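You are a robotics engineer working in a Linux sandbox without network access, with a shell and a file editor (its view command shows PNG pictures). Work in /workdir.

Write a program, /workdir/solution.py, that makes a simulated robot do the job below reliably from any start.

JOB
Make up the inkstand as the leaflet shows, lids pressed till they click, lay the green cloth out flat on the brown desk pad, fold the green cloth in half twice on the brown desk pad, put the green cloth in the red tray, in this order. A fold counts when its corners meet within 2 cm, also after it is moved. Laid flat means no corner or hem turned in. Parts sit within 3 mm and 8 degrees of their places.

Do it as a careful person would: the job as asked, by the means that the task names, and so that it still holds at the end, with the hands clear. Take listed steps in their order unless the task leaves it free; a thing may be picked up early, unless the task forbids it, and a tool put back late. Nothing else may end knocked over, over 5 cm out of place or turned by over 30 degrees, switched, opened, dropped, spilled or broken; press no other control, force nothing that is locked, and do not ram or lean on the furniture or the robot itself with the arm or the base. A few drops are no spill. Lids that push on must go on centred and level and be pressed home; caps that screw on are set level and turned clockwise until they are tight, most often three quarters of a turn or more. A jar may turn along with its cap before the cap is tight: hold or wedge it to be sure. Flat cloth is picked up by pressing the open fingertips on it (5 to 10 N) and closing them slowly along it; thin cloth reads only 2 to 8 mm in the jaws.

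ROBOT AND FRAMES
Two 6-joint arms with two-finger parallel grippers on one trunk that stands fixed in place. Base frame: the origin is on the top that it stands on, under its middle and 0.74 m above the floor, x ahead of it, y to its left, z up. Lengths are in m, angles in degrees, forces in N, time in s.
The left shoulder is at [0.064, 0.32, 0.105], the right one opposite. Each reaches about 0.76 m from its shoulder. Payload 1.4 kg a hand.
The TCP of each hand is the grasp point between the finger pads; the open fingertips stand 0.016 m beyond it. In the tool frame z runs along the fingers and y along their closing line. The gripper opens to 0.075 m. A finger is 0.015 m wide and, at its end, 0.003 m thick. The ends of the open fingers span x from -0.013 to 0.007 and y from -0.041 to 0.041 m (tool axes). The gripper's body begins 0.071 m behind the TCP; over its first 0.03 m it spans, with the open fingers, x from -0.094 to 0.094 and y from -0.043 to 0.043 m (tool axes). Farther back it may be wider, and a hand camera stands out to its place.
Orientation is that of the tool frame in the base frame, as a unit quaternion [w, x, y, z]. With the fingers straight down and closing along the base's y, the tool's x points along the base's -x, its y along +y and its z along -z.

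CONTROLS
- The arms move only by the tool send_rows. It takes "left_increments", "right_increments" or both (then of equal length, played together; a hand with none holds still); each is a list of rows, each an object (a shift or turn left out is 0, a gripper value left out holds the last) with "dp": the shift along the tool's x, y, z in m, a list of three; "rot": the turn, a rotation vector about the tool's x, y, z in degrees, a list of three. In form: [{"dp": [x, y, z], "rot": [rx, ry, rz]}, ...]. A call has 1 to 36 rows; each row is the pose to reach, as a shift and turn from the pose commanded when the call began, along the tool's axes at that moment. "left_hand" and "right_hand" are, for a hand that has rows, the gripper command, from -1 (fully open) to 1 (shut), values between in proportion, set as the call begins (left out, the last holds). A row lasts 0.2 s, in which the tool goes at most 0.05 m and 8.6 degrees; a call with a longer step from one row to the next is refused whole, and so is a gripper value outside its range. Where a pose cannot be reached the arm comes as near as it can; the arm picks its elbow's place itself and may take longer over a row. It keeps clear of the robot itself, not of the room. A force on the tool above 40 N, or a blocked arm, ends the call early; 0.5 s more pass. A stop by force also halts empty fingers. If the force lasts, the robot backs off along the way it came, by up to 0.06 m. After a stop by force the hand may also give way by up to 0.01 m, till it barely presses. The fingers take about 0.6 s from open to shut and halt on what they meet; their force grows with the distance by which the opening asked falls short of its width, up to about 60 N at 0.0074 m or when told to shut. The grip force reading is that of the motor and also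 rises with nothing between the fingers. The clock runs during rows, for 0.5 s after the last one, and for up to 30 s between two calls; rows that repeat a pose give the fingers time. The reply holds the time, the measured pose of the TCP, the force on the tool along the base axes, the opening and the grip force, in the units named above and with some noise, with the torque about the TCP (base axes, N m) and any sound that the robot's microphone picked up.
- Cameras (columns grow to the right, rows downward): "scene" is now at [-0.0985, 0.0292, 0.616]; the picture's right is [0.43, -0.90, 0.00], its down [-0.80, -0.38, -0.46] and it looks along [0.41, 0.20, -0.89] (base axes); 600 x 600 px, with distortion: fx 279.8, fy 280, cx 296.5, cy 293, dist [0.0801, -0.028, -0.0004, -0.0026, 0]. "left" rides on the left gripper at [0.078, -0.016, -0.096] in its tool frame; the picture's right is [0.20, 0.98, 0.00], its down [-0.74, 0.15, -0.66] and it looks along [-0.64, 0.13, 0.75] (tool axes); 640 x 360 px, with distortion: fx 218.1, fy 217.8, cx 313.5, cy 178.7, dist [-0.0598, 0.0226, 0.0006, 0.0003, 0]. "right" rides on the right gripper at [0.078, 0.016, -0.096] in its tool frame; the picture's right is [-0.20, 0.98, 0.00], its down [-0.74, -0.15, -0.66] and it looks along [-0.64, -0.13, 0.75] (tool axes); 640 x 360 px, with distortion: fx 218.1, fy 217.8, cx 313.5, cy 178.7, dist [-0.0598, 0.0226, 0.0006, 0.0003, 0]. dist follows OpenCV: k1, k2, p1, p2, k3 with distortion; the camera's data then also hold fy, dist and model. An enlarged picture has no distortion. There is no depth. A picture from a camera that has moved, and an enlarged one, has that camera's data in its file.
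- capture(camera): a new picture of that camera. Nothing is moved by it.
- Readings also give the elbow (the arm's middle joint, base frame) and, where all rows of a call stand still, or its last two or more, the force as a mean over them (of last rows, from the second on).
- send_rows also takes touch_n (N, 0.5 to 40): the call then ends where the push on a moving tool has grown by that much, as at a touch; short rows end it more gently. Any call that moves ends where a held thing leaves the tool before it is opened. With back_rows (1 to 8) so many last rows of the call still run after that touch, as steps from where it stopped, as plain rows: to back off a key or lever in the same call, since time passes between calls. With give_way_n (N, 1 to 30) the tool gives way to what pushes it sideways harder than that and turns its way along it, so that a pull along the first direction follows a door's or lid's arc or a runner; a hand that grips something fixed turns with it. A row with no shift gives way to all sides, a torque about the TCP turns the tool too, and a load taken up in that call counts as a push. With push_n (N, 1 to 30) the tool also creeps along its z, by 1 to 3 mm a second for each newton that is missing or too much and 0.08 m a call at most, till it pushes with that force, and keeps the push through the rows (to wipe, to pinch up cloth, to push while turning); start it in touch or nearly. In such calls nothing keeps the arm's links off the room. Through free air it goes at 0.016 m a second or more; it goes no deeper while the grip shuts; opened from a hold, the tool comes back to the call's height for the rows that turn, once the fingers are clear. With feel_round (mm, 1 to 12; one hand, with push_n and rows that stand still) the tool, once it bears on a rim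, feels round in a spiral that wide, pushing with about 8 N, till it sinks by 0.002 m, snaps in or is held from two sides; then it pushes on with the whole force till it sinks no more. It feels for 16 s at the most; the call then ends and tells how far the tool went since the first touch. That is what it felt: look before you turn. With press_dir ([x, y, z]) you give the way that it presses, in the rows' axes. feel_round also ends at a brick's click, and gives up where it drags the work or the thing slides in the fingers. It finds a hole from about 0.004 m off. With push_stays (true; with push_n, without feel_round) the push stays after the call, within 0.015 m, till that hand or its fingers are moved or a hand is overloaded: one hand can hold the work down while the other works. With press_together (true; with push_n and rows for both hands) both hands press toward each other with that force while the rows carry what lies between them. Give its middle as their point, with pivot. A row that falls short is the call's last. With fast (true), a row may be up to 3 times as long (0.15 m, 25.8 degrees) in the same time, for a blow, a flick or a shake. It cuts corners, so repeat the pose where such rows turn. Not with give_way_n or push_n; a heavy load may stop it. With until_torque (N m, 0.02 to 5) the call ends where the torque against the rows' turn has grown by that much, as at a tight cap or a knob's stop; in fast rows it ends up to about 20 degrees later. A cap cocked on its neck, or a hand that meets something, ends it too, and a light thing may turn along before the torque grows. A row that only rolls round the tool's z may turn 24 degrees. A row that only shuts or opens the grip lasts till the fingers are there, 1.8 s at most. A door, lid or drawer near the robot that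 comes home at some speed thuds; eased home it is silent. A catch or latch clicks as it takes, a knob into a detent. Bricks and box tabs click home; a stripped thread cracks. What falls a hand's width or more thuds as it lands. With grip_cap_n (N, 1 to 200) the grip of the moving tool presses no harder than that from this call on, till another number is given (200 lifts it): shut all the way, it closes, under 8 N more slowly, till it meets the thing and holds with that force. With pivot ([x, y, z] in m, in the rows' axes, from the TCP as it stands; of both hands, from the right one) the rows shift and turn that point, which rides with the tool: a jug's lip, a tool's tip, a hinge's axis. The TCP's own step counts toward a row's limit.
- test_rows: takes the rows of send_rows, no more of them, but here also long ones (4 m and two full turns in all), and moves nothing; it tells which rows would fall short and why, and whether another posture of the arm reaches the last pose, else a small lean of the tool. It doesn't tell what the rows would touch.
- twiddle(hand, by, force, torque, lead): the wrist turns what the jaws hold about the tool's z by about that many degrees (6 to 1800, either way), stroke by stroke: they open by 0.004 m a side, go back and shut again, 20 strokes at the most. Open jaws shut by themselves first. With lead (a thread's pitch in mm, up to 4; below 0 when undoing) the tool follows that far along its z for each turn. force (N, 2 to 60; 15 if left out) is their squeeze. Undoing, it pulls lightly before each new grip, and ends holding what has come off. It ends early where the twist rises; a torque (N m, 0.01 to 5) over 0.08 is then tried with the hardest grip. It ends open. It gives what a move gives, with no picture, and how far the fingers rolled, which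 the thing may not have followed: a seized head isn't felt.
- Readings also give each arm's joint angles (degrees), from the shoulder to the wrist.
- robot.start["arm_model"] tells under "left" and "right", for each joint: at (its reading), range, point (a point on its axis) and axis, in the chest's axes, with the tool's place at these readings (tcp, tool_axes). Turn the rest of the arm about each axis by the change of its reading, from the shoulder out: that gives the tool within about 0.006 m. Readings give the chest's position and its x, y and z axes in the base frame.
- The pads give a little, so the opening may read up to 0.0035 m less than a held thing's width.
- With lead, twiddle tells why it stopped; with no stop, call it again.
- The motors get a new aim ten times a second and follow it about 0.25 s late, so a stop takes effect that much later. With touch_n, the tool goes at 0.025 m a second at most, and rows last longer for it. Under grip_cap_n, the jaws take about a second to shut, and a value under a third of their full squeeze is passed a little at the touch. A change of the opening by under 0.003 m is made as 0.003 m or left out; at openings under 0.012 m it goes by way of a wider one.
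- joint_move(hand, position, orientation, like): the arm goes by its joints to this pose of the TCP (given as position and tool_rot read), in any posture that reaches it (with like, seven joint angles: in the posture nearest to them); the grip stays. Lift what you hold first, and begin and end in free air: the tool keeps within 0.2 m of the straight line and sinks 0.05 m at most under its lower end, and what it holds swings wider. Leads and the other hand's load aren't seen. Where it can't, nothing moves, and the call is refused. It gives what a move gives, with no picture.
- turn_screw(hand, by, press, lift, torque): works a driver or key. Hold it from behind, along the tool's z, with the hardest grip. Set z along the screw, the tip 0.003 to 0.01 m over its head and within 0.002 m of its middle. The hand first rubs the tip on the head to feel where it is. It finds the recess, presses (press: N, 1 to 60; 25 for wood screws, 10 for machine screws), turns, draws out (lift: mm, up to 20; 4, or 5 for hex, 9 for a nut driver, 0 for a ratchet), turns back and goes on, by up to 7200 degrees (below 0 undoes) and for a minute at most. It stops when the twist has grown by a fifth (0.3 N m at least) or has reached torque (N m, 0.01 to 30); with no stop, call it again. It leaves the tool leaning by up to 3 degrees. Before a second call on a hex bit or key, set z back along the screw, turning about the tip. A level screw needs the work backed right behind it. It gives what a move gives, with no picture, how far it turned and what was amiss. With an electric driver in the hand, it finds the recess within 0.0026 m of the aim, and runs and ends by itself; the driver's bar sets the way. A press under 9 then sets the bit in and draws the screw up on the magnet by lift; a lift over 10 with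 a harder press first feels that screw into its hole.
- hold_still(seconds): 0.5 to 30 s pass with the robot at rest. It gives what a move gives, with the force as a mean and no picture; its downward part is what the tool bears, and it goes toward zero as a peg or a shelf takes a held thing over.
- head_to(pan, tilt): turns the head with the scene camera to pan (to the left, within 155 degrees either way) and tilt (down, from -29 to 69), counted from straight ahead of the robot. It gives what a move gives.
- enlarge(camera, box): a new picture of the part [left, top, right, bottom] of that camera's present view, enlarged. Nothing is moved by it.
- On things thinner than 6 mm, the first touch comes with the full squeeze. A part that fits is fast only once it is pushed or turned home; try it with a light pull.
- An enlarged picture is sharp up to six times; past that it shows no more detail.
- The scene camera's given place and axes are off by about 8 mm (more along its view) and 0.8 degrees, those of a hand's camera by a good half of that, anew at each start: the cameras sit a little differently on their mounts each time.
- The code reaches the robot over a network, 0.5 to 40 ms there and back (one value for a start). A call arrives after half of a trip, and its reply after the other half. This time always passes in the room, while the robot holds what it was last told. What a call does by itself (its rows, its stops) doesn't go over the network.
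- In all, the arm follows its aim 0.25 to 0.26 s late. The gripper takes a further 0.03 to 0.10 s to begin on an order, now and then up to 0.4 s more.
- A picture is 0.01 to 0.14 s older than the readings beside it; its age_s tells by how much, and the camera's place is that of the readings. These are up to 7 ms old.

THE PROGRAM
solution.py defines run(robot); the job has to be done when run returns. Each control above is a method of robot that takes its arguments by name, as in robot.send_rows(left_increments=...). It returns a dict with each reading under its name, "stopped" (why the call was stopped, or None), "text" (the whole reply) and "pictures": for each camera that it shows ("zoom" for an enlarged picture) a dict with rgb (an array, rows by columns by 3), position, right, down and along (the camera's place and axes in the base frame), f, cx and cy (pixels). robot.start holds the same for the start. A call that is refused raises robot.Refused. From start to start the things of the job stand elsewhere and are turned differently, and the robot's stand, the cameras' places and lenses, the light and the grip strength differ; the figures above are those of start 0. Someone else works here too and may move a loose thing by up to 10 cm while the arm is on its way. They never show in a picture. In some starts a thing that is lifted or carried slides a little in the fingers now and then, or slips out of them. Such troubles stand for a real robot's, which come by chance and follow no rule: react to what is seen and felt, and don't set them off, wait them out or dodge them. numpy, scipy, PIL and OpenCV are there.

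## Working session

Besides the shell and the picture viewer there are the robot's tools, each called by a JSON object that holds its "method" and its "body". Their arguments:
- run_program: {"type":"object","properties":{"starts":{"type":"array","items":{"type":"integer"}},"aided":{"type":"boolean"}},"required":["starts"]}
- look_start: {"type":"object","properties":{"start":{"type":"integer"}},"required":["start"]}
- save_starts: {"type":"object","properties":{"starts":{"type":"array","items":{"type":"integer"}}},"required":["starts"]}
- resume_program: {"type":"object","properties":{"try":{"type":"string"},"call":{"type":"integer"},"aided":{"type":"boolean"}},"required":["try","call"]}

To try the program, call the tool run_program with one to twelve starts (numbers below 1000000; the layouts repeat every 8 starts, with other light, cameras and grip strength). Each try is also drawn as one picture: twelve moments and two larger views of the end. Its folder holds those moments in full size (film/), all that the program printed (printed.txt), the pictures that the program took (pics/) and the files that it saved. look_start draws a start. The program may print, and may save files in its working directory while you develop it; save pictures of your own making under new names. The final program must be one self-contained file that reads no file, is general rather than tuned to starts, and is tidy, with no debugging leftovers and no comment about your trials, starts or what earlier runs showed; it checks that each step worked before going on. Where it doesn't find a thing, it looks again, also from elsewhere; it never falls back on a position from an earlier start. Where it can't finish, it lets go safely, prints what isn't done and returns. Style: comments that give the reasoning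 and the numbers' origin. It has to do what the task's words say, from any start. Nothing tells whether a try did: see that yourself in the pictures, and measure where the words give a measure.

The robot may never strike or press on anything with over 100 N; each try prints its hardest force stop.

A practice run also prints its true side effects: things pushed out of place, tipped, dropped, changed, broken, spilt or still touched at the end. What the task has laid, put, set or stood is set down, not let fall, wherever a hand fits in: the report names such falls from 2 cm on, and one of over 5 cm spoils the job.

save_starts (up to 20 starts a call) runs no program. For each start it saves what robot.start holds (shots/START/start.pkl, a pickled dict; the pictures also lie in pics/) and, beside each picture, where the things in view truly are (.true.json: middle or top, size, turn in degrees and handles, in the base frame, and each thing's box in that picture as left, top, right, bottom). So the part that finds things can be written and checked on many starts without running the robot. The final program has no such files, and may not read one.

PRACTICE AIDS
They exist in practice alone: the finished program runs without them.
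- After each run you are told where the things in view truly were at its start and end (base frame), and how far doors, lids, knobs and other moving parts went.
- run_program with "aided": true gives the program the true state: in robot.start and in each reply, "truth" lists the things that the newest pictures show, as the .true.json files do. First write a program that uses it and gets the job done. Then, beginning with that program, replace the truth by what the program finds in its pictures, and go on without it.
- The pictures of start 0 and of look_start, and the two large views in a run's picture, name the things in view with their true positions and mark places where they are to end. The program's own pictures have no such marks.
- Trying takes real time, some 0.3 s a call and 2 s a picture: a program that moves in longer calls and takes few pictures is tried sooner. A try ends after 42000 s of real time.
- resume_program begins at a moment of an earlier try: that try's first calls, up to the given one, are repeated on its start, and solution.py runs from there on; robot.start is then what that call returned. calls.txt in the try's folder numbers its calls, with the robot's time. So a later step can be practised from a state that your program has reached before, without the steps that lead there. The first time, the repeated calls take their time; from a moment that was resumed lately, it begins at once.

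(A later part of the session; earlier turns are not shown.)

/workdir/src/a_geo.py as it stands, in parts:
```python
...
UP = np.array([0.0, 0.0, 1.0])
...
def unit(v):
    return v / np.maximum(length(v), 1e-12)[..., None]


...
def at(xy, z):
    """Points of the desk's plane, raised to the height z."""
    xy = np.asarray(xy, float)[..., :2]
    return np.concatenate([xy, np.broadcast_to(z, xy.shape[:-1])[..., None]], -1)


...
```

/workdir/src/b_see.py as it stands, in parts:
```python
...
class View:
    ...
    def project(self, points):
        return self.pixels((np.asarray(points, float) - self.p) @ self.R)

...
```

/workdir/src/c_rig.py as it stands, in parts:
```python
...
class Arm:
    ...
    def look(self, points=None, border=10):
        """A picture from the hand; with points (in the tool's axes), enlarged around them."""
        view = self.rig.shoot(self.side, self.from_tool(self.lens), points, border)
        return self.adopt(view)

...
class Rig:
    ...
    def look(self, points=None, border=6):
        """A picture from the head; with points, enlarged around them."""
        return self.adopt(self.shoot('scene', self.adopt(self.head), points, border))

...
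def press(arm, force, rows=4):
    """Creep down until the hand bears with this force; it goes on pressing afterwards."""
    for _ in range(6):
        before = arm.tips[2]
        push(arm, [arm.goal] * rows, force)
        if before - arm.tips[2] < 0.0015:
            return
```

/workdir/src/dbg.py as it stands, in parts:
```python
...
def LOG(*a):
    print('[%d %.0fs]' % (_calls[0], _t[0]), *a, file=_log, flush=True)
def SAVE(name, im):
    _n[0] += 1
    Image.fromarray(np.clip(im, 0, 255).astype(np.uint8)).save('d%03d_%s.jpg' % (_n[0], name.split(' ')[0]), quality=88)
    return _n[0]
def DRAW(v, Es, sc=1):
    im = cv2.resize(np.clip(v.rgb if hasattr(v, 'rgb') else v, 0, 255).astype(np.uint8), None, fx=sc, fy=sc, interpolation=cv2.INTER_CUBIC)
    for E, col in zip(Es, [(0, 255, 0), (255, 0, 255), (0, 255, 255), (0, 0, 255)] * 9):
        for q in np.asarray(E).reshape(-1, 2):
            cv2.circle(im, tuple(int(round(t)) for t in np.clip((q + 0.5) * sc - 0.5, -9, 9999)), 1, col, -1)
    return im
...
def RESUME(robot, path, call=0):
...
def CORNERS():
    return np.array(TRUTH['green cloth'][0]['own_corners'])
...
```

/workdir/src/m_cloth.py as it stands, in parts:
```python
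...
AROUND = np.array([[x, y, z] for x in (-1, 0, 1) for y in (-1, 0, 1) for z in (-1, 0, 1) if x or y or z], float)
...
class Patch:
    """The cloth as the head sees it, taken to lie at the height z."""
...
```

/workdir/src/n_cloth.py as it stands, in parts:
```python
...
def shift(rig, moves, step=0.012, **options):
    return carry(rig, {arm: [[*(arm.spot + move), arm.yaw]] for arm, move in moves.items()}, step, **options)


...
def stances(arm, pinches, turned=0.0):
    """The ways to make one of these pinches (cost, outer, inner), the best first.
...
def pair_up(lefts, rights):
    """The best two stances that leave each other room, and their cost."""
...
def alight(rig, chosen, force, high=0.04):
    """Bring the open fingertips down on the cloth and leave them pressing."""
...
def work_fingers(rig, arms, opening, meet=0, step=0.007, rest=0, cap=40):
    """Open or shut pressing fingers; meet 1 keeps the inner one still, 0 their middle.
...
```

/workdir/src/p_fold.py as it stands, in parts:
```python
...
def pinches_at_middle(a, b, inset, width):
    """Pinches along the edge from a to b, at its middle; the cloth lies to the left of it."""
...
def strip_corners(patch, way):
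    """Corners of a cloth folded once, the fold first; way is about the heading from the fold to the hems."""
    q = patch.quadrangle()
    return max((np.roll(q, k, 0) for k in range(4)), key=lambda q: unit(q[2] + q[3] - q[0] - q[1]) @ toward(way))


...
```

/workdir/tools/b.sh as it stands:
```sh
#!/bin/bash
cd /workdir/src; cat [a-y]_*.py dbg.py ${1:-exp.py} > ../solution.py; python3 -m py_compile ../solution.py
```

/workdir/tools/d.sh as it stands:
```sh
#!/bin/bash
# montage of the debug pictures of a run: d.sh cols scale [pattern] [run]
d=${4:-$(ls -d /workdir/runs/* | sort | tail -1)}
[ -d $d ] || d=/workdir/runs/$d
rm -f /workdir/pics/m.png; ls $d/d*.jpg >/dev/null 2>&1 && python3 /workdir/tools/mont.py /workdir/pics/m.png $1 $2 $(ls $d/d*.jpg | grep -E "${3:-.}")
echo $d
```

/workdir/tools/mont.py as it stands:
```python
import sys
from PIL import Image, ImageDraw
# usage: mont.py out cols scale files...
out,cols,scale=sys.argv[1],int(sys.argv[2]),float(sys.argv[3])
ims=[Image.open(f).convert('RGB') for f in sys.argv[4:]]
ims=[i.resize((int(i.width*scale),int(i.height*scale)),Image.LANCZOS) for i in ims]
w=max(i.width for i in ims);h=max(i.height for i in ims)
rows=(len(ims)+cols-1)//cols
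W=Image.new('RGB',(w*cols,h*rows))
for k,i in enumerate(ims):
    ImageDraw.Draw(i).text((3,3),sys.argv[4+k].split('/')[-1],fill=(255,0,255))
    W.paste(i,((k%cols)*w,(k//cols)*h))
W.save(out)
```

View /workdir/pics/m.png

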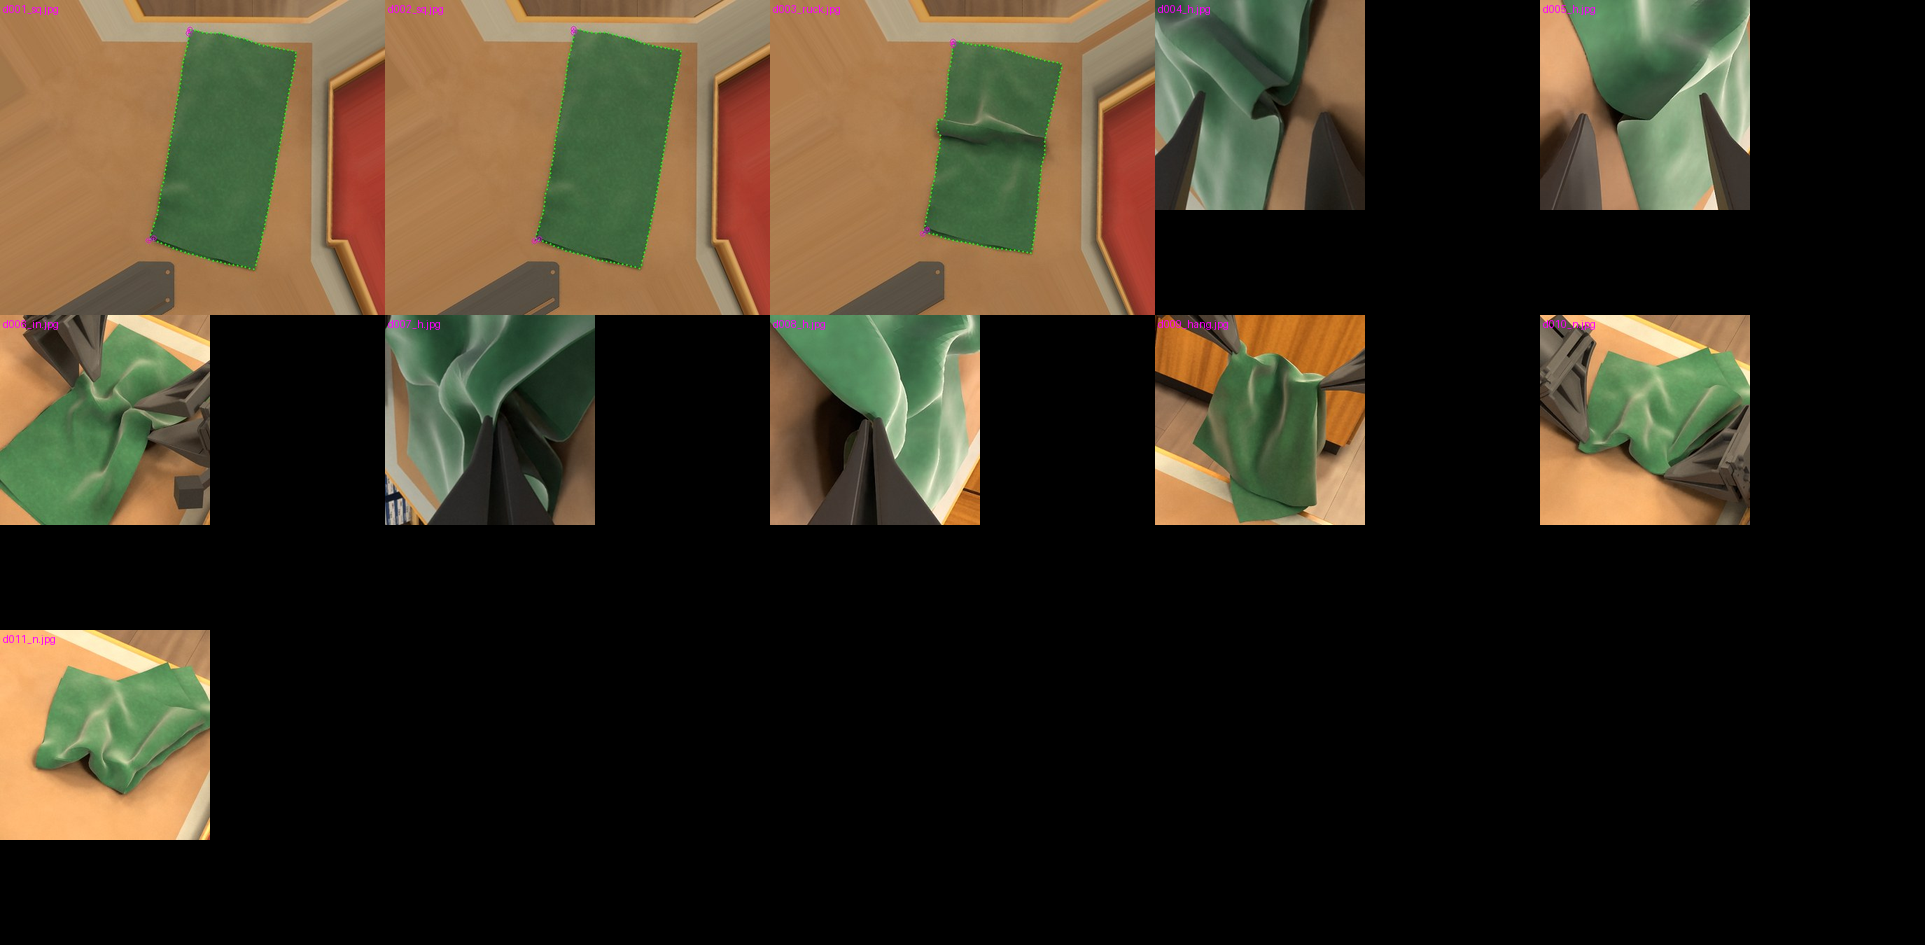

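```bash
cd /workdir && cp src/exp.py src/exp_scoop.txt; cat > src/exp.py <<'E'
def main(robot):
    rig, _ = RESUME(robot, '/workdir/runs/059_start0/mark_turned.pkl', 239); L, R = rig.left, rig.right
    q0 = strip_corners(Patch(rig), 80); u = unit(q0[1] - q0[0])
    for k, e in enumerate((0.014, 0.02, 0.026, 0.014, 0.02, 0.026)):
        q = q0 + u * (0.003 * k - 0.002)
        cost, chosen = pair_up(stances(L, list(pinches_at_middle(q[2], q[3], 0.016, 0.078))[:1]), stances(R, list(pinches_at_middle(q[0], q[1], 0.016, 0.078))[:1]))
        alight(rig, chosen, 8); rig.look(); c0 = CORNERS()
        work_fingers(rig, [L, R], 0.075 - e, 0)
        shift(rig, {L: 0.03 * UP, R: 0.03 * UP})
        for a, P in ((L, (q[2] + q[3]) / 2), (R, (q[0] + q[1]) / 2)):
            p, Rm = a.pose; v = a.look((at(P, 0.01) + 0.035 * unit(AROUND) - p) @ Rm, 0)
            box = np.array([at(P + s * 0.007 * u, z) for s in (-1, 1) for z in (0, 0.005)])
            SAVE('m', cv2.resize(DRAW(v.rgb * 1.6, [v.project(box)])[::-1, ::-1], (400, 225)))
        LOG(e, ((CORNERS() - c0)[[0, 3, 1, 2], :2] @ u * 1000).round())
        shift(rig, {L: -0.025 * UP, R: -0.025 * UP}); press(L, 8); press(R, 8); work_fingers(rig, [L, R], 0.075, 0); shift(rig, {L: 0.03 * UP, R: 0.03 * UP})
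E
tools/b.sh
```

```text
(no output)
```

{"method": "resume_program", "body": {"try": "059_start0", "call": 239, "aided": true}}

```text
start 0: the program ran to its end; ended at 568 s after 135 calls; force stops 0; side effects: none; picture: runs/063_start0/film.png
truly, at the start (base frame, m): inkstand base middle [0.11, 0.538, 0.015], turned 94.0 degrees; inkwell middle [0.278, 0.631, 0.027], turned 97.0 degrees; pen socket middle [0.375, 0.525, 0.022], turned 92.0 degrees; desk pen middle [0.355, 0.474, 0.066], turned 92.0 degrees; inkwell middle [0.35, 0.634, 0.027], turned 88.0 degrees; pen socket middle [0.259, 0.522, 0.022], turned 92.0 degrees; desk pen middle [0.283, 0.471, 0.066], turned 92.0 degrees; sand shaker middle [0.317, 0.524, 0.028], turned 92.0 degrees; inkwell lid middle [0.351, 0.574, 0.015], turned 92.0 degrees; inkwell lid middle [0.279, 0.571, 0.015], turned 92.0 degrees; green cloth middle [0.185, 0.217, 0.025], its own corners [[0.276, 0.157, 0.006], [0.256, 0.236, 0.001], [0.128, 0.3, 0.001], [0.152, 0.144, 0.001]], 18% lying open; brown desk pad top [0.2, 0.215, 0.0], turned 90.0 degrees; red tray inside top [0.235, -0.137, 0.005], turned 90.0 degrees; inkstand leaflet middle [-0.139, 0.569, 0.133], turned 78.0 degrees; red tray middle [0.235, -0.137, 0.011], turned 90.0 degrees; inkstand parts tray middle [0.316, 0.558, 0.019], turned 92.0 degrees
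truly, at the end (base frame, m): inkstand base middle [0.11, 0.538, 0.015], turned 94.0 degrees; inkwell middle [0.278, 0.631, 0.027], turned 97.0 degrees; pen socket middle [0.375, 0.525, 0.022], turned 92.0 degrees; desk pen middle [0.355, 0.474, 0.066], turned 92.0 degrees; inkwell middle [0.35, 0.634, 0.027], turned 88.0 degrees; pen socket middle [0.259, 0.522, 0.022], turned 92.0 degrees; desk pen middle [0.283, 0.471, 0.066], turned 92.0 degrees; sand shaker middle [0.317, 0.524, 0.028], turned 92.0 degrees; inkwell lid middle [0.351, 0.574, 0.015], turned 92.0 degrees; inkwell lid middle [0.279, 0.571, 0.015], turned 92.0 degrees; green cloth middle [0.262, 0.147, 0.003], its own corners [[0.427, 0.161, 0.001], [0.165, 0.264, 0.009], [0.161, 0.271, 0.001], [0.423, 0.163, 0.001]], 46% lying open; brown desk pad top [0.2, 0.215, 0.0], turned 90.0 degrees; red tray inside top [0.235, -0.137, 0.005], turned 90.0 degrees; red tray middle [0.235, -0.137, 0.011], turned 90.0 degrees; inkstand parts tray middle [0.316, 0.558, 0.019], turned 92.0 degrees
```

```bash
cd /workdir && d=$(tools/d.sh 4 1); cut -c1-200 $d/log.txt | grep -v stance
```

```text
[255 396s] 0.014 [-5. -5. -2. -3.]
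[276 435s] 0.02 [-4. -3.  7.  5.]
[299 471s] 0.026 [-10. -10.  14.  14.]
[321 502s] 0.014 [-1. -1.  4.  3.]
[342 526s] 0.02 [-8. -8. 14. 14.]
[365 551s] 0.026 [-9. -9. 16. 16.]
```

View /workdir/pics/m.png

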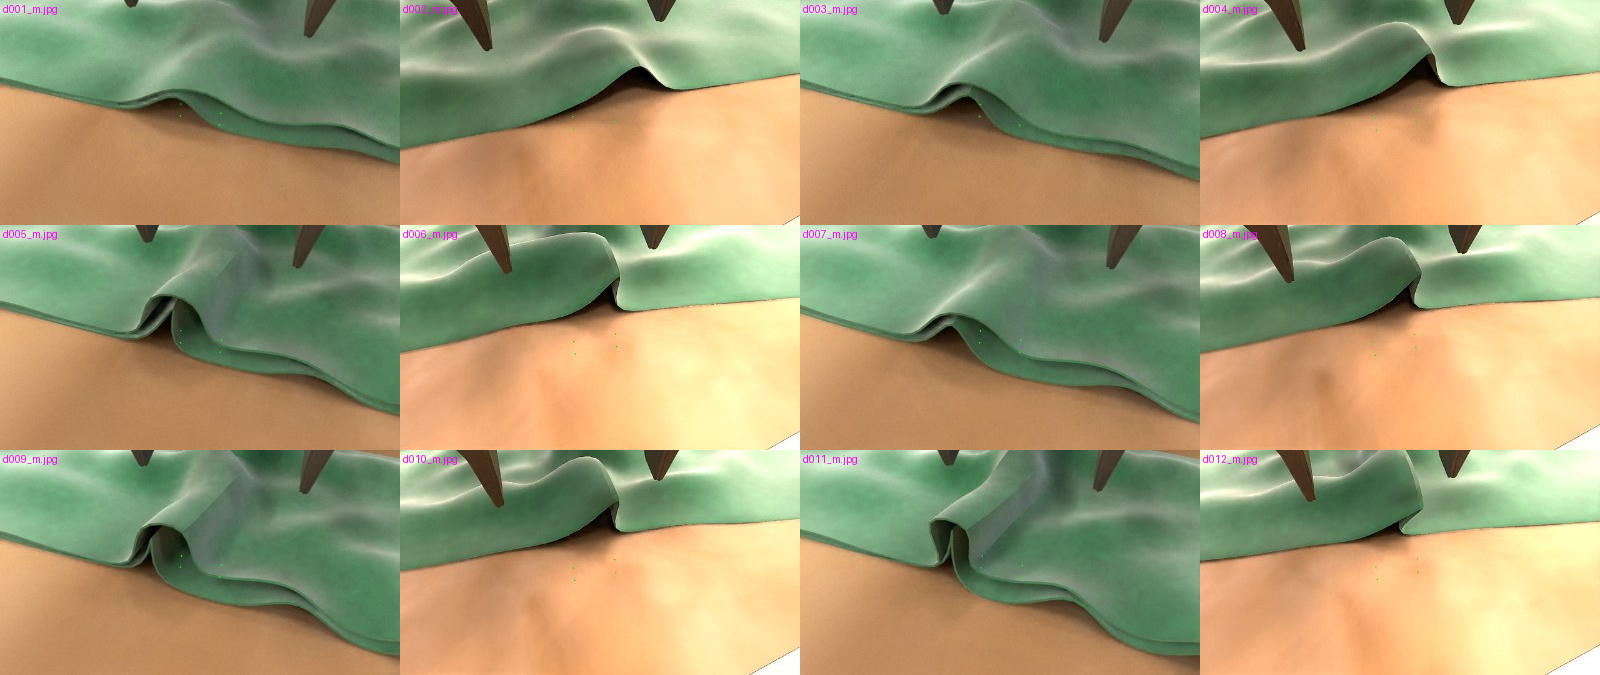

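```bash
cd /workdir && wc -l src/* && cat src/c_rig.py
```

```text
   228 src/a_geo.py
   274 src/b_see.py
   343 src/c_rig.py
   107 src/d_cal.py
    99 src/dbg.py
    15 src/exp.py
    25 src/exp_cal.txt
    25 src/exp_cloth.txt
    14 src/exp_fold2.txt
    16 src/exp_ink.txt
    17 src/exp_release.txt
    27 src/exp_scoop.txt
    26 src/exp_trial.txt
   119 src/f_ink.py
   323 src/g_ink.py
   120 src/m_cloth.py
   196 src/n_cloth.py
   271 src/old_n_cloth.txt
    36 src/p_fold.py
    17 src/x_tmp.py
  2298 total
# ------------------------------------------------------------------- arms

FULL_OPENING = 0.076  # m of opening for a gripper command of -1; the jaws stop at 0.075
TIP = 0.016           # the fingertips stand this far beyond the TCP
TOE, HEEL = 0.006, -0.008  # the flat end of a finger along the tool's x, felt by pressing it down aslant
# Each start has its own errors. The arm: six joint offsets and the sag of three joints (degrees)
# and a shift of the whole (m). A camera: turn (degrees) and shift (m) on its mount, and its lens.
ARM_SD = [1.2, 1.0, 1.0, 3.0, 3.0, 3.0, 0.7, 1.2, 1.2, 0.012, 0.012, 0.006]
HAND_CAMERA_SD = [0.5] * 3 + [0.006] * 3 + [0.006] * 3
HEAD_CAMERA_SD = [0.9] * 3 + [0.010] * 3 + [0.006] * 3
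PLAY_SD = [0.08, 0.08, 0.08, 0.2, 0.2, 0.2]  # degrees; backlash, different after every move
TIPS = np.array([0.004, 0.0, TIP])  # the point between the very ends of the fingers
POLE = np.r_[[[0, 0, 0.02, 0.055]], chain([0, 0, 0.06, 0.036], [-0.16, 0, 0.58, 0.036], 16)]  # bears the head


def over(tips, R):
    """The pose that puts the fingertips at this point."""
    return np.asarray(tips, float) - R @ TIPS, R


def between(a, b, share):
    return a[0] + (b[0] - a[0]) * share, a[1] @ turn(turn_of(a[1].T @ b[1]) * share)


def rows_for(a, b, step):
    """Rows needed between two poses; 7 degrees a row stay under the limit of 8.6."""
    return max(1, int(np.ceil(max(length(b[0] - a[0]) / step, length(turn_of(a[1].T @ b[1])) / 7))))


def true_joints(q, errors):
    """Joint angles as they truly are, from those read. A joint sags as its load reaches out."""
    upper, fore, hand = np.radians([q[1], q[1] + q[2] - ELBOW_STRAIGHT, q[1] + q[2] + q[3]])
    hand_out = np.sin(hand) * np.sin(np.radians(q[4]))
    fore_out = np.sin(fore) - 1 + 0.3 * hand_out
    sag = errors[6:9] * [np.sin(upper) - 0.3 + 0.7 * fore_out, fore_out, hand_out]
    return q + errors[:6] + np.r_[0, sag, 0, 0]


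class Posture:
    """An arm in some pose, and its room to each limit: 1 or more is comfortable, at 0 it is met.

    The robot keeps clear of itself by its readings, so that part is judged by them too.
    """

    def __init__(self, arm, pose, opening=None):
        self.pose, read = pose, arm.as_read(pose)
        shape = hand_balls(arm.side, arm.opening if opening is None else opening)
        hand, (upper, fore) = carried(shape, pose), link_balls(arm.side, *read)
        self.balls = np.concatenate([hand, *link_balls(arm.side, *pose)])
        self.as_read = np.r_[carried(shape, read), upper, fore]
        q, short = inverse(arm.side, *read), length(arm.truly(read)[0] - pose[0])
        joints = np.r_[np.minimum(q - RANGES[:, 0], RANGES[:, 1] - q), q[2] - ELBOW_STRAIGHT - 10 - 1000 * short]
        bulky, laden = hand[hand[:, 3] > 0.015], np.r_[hand, carried(arm.load, pose)]
        things = min([gap(laden, balls) for balls in arm.rig.obstacles.values()] + [(bulky[:, 2] - bulky[:, 3]).min()])
        self.room = np.r_[joints / 8, gap(self.as_read[:len(shape)], np.r_[upper, POLE]) / 0.015, things / 0.01]

    def apart(self, other):
        """Room to the other arm; test_rows objects once the balls are within 25 mm."""
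        return min(gap(self.balls, other.balls) / 0.015, gap(self.as_read, other.as_read) / 0.03)


class Arm:
    """One arm. All poses that go in and out are true ones; only aim and read are the motors'."""

    def __init__(self, rig, side):
        self.rig, self.side = rig, side
        start = rig.robot.start
        self.take_readings(start)
        self.aim, self.opening = self.read, self.width
        self.load = np.zeros((0, 4))  # balls that fill what it holds, in the tool's axes
        self.yaw, self.tilt = 0.0, (0, 0)  # how it last stood on the cloth
        model, camera = start['arm_model'][side], View(start['pictures'][side])
        R = Rotation.from_matrix(np.array(model['tool_axes']).T).as_matrix()
        self.mount = (R.T @ (camera.p - self.read[0]), R.T @ camera.R)
        self.lens = camera.moved(*self.mount)  # the whole picture, in the tool's axes
        self.unknowns = [side + ' arm', side + ' camera']
        rig.model.add(self.unknowns[0], 0.0, ARM_SD)
        rig.model.add(self.unknowns[1], 0.0, HAND_CAMERA_SD)

    def take_readings(self, reply):
        w, x, y, z = reply[self.side + '_tool_rot']
        self.read = (np.array(reply[self.side + '_position'], float), Rotation.from_quat([x, y, z, w]).as_matrix())
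        self.width = reply[self.side + '_width']
        self.force = np.array(reply[self.side + '_ft_force'], float)

    def truly(self, pose):
        errors = self.rig.model[self.unknowns[0]]
        p, R = forward(self.side, true_joints(inverse(self.side, *pose), errors))
        return p + errors[9:], R

    def as_read(self, pose):
        errors = self.rig.model[self.unknowns[0]]
        wanted = inverse(self.side, pose[0] - errors[9:], pose[1])
        q = wanted
        for _ in range(3):
            q = q + wanted - true_joints(q, errors)
        return forward(self.side, q)

    @property
    def pose(self):
        return self.truly(self.read)

    @property
    def goal(self):
        return self.truly(self.aim)

    @property
    def tips(self):
        p, R = self.pose
        return p + R @ TIPS

    @property
    def spot(self):
        p, R = self.goal
        return p + sole(R)

    @property
    def other(self):
        return self.rig.right if self is self.rig.left else self.rig.left

    def outward(self, point):
        return heading(np.asarray(point)[:2] - FOOT[self.side][:2])

    @property
    def posture(self):
        return Posture(self, self.goal)

    def ease(self, pose, other=None, opening=None):
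        posture = Posture(self, pose, opening)
        return min(posture.room.min(), posture.apart(other) if other else np.inf)

    def lean(self, tips, yaw, pitch=0):
        """The pose for the fingertips at this point that leans in or out no more than it must."""
        out = self.outward(tips)
        wanted = down(np.clip(wrap(yaw - out), -105, 105), pitch)
        tried = []
        for tilt in sorted(range(-60, 101, 3), key=abs):
            pose = over(tips, rot('z', out) @ rot('y', -tilt) @ wanted)
            tried.append((self.ease(pose), pose))
            if tried[-1][0] >= 1:
                break
        return max(tried, key=lambda option: option[0])[1]

    def raised(self, pose, rise):
        """A pose this much higher. The wrist cannot keep the fingers down up there, so they may lean out."""
        tips, out = pose[0] + pose[1] @ TIPS + rise * UP, self.outward(pose[0])
        for tilt in range(0, 60, 2):
            high = over(tips, rot('z', out) @ rot('y', -tilt) @ rot('z', -out) @ pose[1])
            if inverse(self.side, *self.as_read(high))[3] < RANGES[3, 1] - 4:
                break
        return high

    def line(self, p, R=None, step=0.03, start=None):
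        start = start or self.goal
        end = (np.asarray(p, float), start[1] if R is None else R)
        n = rows_for(start, end, step)
        return [between(start, end, k / n) for k in range(1, n + 1)]

    def sweep(self, p, R, step=0.035, start=None):
        """Poses on the way along which all joints turn evenly, so that none meets its limit."""
        a, b = (inverse(self.side, *self.as_read(pose)) for pose in (start or self.goal, (np.asarray(p, float), R)))
        n = 2
        while True:
            poses = [forward(self.side, a + (b - a) * k / n) for k in range(n + 1)]
            worst = max(max(length(u[0] - v[0]) / step, length(turn_of(u[1].T @ v[1])) / 7)
                        for u, v in zip(poses, poses[1:]))
            if worst <= 1:
                return [self.truly(pose) for pose in poses[1:]]
            n = max(n + 1, int(n * worst))

    def way(self, p, R, start=None):
        """A clear way through free air: one sweep, or else two by the shortest of many detours."""
        ends, other = [start or self.goal, (np.asarray(p, float), R)], self.other.posture
        a, b = (inverse(self.side, *self.as_read(pose)) for pose in ends)
        least = min(1.0, *(self.ease(pose, other) for pose in ends)) - 0.15
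        lowest = min((p + R @ TIPS)[2] for p, R in ends) - 0.015

        def clear(q):
            pose = self.truly(forward(self.side, q))
            return (pose[0] + pose[1] @ TIPS)[2] > lowest and self.ease(pose, other) > least

        def open_between(a, b):
            return all(map(clear, np.linspace(a, b, 2 + int(np.abs(b - a).max() / 2.5))))

        if open_between(a, b):
            return self.sweep(*ends[1], start=ends[0])
        rng = np.random.default_rng(0)
        detours = a + (b - a) * rng.random((600, 6)) + rng.normal(size=(600, 6)) * np.linspace(5, 45, 600)[:, None]
        for q in sorted(detours, key=lambda q: length(q - a) + length(q - b)):
            if (RANGES[:, 0] < q).all() and (q < RANGES[:, 1]).all() and open_between(q, a) and open_between(q, b):
                first = self.sweep(*self.truly(forward(self.side, q)), start=ends[0])
                return first + self.sweep(*ends[1], start=first[-1])
        raise Trouble('the %s arm finds no clear way' % self.side)

    def go(self, p, R, **options):
        return self.follow(self.way(p, R), **options)

    def follow(self, poses, opening=None, **options):
        return self.rig.play({self: poses}, {} if opening is None else {self: opening}, **options)

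    def move(self, p, R=None, step=0.03, **options):
        return self.follow(self.line(p, R, step), **options)

    def swing(self, p, R, **options):
        return self.follow(self.sweep(p, R), **options)

    def grip(self, opening, rows=3, **options):
        return self.follow([self.goal] * rows, opening, rest=0, **options)

    def camera(self, view, x):
        """The view as it truly is, given x: the errors of arm and camera and the joints' play."""
        p, R = forward(self.side, true_joints(view.joints, x[:12]) + x[21:27])
        p = p + x[9:12]
        seen = view.moved(p + R @ (self.mount[0] + x[15:18]), R @ turn(x[12:15]) @ self.mount[1], x[18:21])
        seen.tool = (p, R)
        return seen

    def from_tool(self, view, x=None):
        """The view in the tool's axes."""
        x = self.rig.model[self.unknowns[1]] if x is None else x
        return view.moved(self.mount[0] + x[3:6], turn(x[:3]) @ self.mount[1], x[6:9])

    def look(self, points=None, border=10):
        """A picture from the hand; with points (in the tool's axes), enlarged around them."""
        view = self.rig.shoot(self.side, self.from_tool(self.lens), points, border)
        return self.adopt(view)

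    def adopt(self, view):
        R = view.R @ self.mount[1].T
        view.joints, view.width = inverse(self.side, view.p - R @ self.mount[0], R), self.width
        return self.camera(view, np.r_[self.rig.model.belief(self.unknowns)[0], np.zeros(6)])

    def fingers_in(self, view, grow=0.002):
        """An image that is 1 where the gripper hides the view (hulls measured in its pictures)."""
        mask, local = np.zeros(view.rgb.shape[:2], np.float32), self.from_tool(view)
        finger = np.array([[0.007, 0, 0.017], [0.007, 0.004, 0.017], [0.0, 0, 0.017], [0.009, 0.008, -0.006],
                           [0.009, 0.027, -0.052], [0.009, 0, -0.052], [-0.035, 0, -0.045], [-0.08, 0, -0.07],
                           [-0.03, 0.03, -0.08], [-0.015, 0, -0.012]])
        hulls = [(finger + [0, view.width / 2, 0]) * [1, s, 1] for s in (-1, 1)]
        hulls.append(np.array([[x, y, z] for y in (-0.07, 0.07) for x, z in ((-0.095, -0.066), (0.0, -0.11))]))
        for hull in hulls:
            corners = cv2.convexHull(np.round(np.clip(local.project(hull), -9999, 9999)).astype(np.int32))
            cv2.fillConvexPoly(mask, corners, 1.0)
            cv2.polylines(mask, [corners], True, 1.0, 1 + int(2 * grow * view.f[0] / 0.12))
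        return mask


class Rig:
    """The robot, with a model of the errors of its arms and cameras that it fits as it looks."""

    def __init__(self, robot):
        self.robot, self.model, self.obstacles, self.clicked = robot, Estimate(), {}, False
        self.model.add('head camera', 0.0, HEAD_CAMERA_SD)
        self.left, self.right = Arm(self, 'left'), Arm(self, 'right')
        self.head = View(robot.start['pictures']['scene'])

    def play(self, paths, openings=None, rest=2, free=True, **options):
        """Move the arms along their lists of poses, together; returns the last reply.

        rest rows let the lagging arms arrive. free says that the move ends touching nothing.
        """
        n = max(len(path) for path in paths.values()) + rest
        paths = {arm: [arm.as_read(pose) for pose in path] for arm, path in paths.items()}
        paths = {arm: path + path[-1:] * (n - len(path)) for arm, path in paths.items()}
        for arm, opening in (openings or {}).items():
            arm.opening = opening
            options[arm.side + '_hand'] = float(np.clip(1 - 2 * opening / FULL_OPENING, -1, 1))
        done = 0
        while done < n:
            # A call takes 36 rows, and a turn is told without ambiguity up to half a circle.
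            count = 1
            while done + count < n and count < 36 and all(
                    length(turn_of(arm.aim[1].T @ path[done + count][1])) < 165 for arm, path in paths.items()):
                count += 1
            rows = {arm.side + '_increments': [{'dp': (arm.aim[1].T @ (p - arm.aim[0])).tolist(),
                                                'rot': turn_of(arm.aim[1].T @ R).tolist()}
                                               for p, R in path[done:done + count]] for arm, path in paths.items()}
            reply = self.robot.send_rows(**rows, **options)
            done += count
            reply['cut'] = bool(reply['stopped']) or 'out of reach' in reply['text']
            self.clicked |= any(sound in line for line in reply['text'].splitlines() if line.startswith('heard')
                                for sound in ('snap', 'click'))
            for arm in (self.left, self.right):
                arm.take_readings(reply)
            for arm, path in paths.items():
                arm.aim = path[done - 1]
                # Stops and pushes shift the commanded pose unseen; at rest it is the pose read.
                astray = length(arm.aim[0] - arm.read[0]) > 0.002 or length(turn_of(arm.aim[1].T @ arm.read[1])) > 0.8
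                if reply['cut'] or 'push_n' in options or (free and rest and done == n and astray):
                    arm.aim = arm.read
            if reply['cut']:
                raise Trouble(reply['stopped'] or 'a pose was out of reach')
        return reply

    def travel(self, stations, step=0.025, **options):
        """Take the arms through their lists of poses, reaching each station at the same moment."""
        paths = {arm: [arm.goal] for arm in stations}
        for poses in zip(*stations.values()):
            n = max(rows_for(path[-1], pose, step) for path, pose in zip(paths.values(), poses))
            for path, pose in zip(paths.values(), poses):
                path += [between(path[-1], pose, k / n) for k in range(1, n + 1)]
        return self.play({arm: path[1:] for arm, path in paths.items()}, **options)

    def shoot(self, camera, whole, points, border):
        if points is None:
            return View(self.robot.capture(camera=camera)['pictures'][camera])
        uv = whole.project(points).reshape(-1, 2)
        low, high = np.clip(uv.min(0) - border, 0, whole.size), np.clip(uv.max(0) + border, 0, whole.size)
        half = whole.size / 2 * max(((high - low) / whole.size).max(), 1 / 6)  # sharp up to six times
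        middle = np.clip((low + high) / 2, half, whole.size - half)
        box = np.round(np.r_[middle - half, middle + half]).astype(int).tolist()
        return View(self.robot.enlarge(camera=camera, box=box)['pictures']['zoom'])

    def turn_head(self, pan, tilt):
        self.robot.head_to(pan=pan, tilt=tilt)
        self.head = self.shoot('scene', self.head, None, 0)

    def head_camera(self, view, x):
        p, R = view.given
        return view.moved(p + R @ x[3:6], R @ turn(x[:3]), x[6:9])

    def look(self, points=None, border=6):
        """A picture from the head; with points, enlarged around them."""
        return self.adopt(self.shoot('scene', self.adopt(self.head), points, border))

    def adopt(self, view):
        view.given = (view.p, view.R)
        return self.head_camera(view, self.model['head camera'])




def push(arm, poses, force, opening=None, **options):
    return arm.follow(poses, opening, rest=0, push_n=force, press_dir=(arm.aim[1].T @ -UP).tolist(), **options)


def press(arm, force, rows=4):
    """Creep down until the hand bears with this force; it goes on pressing afterwards."""
    for _ in range(6):
        before = arm.tips[2]
        push(arm, [arm.goal] * rows, force)
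        if before - arm.tips[2] < 0.0015:
            return
```

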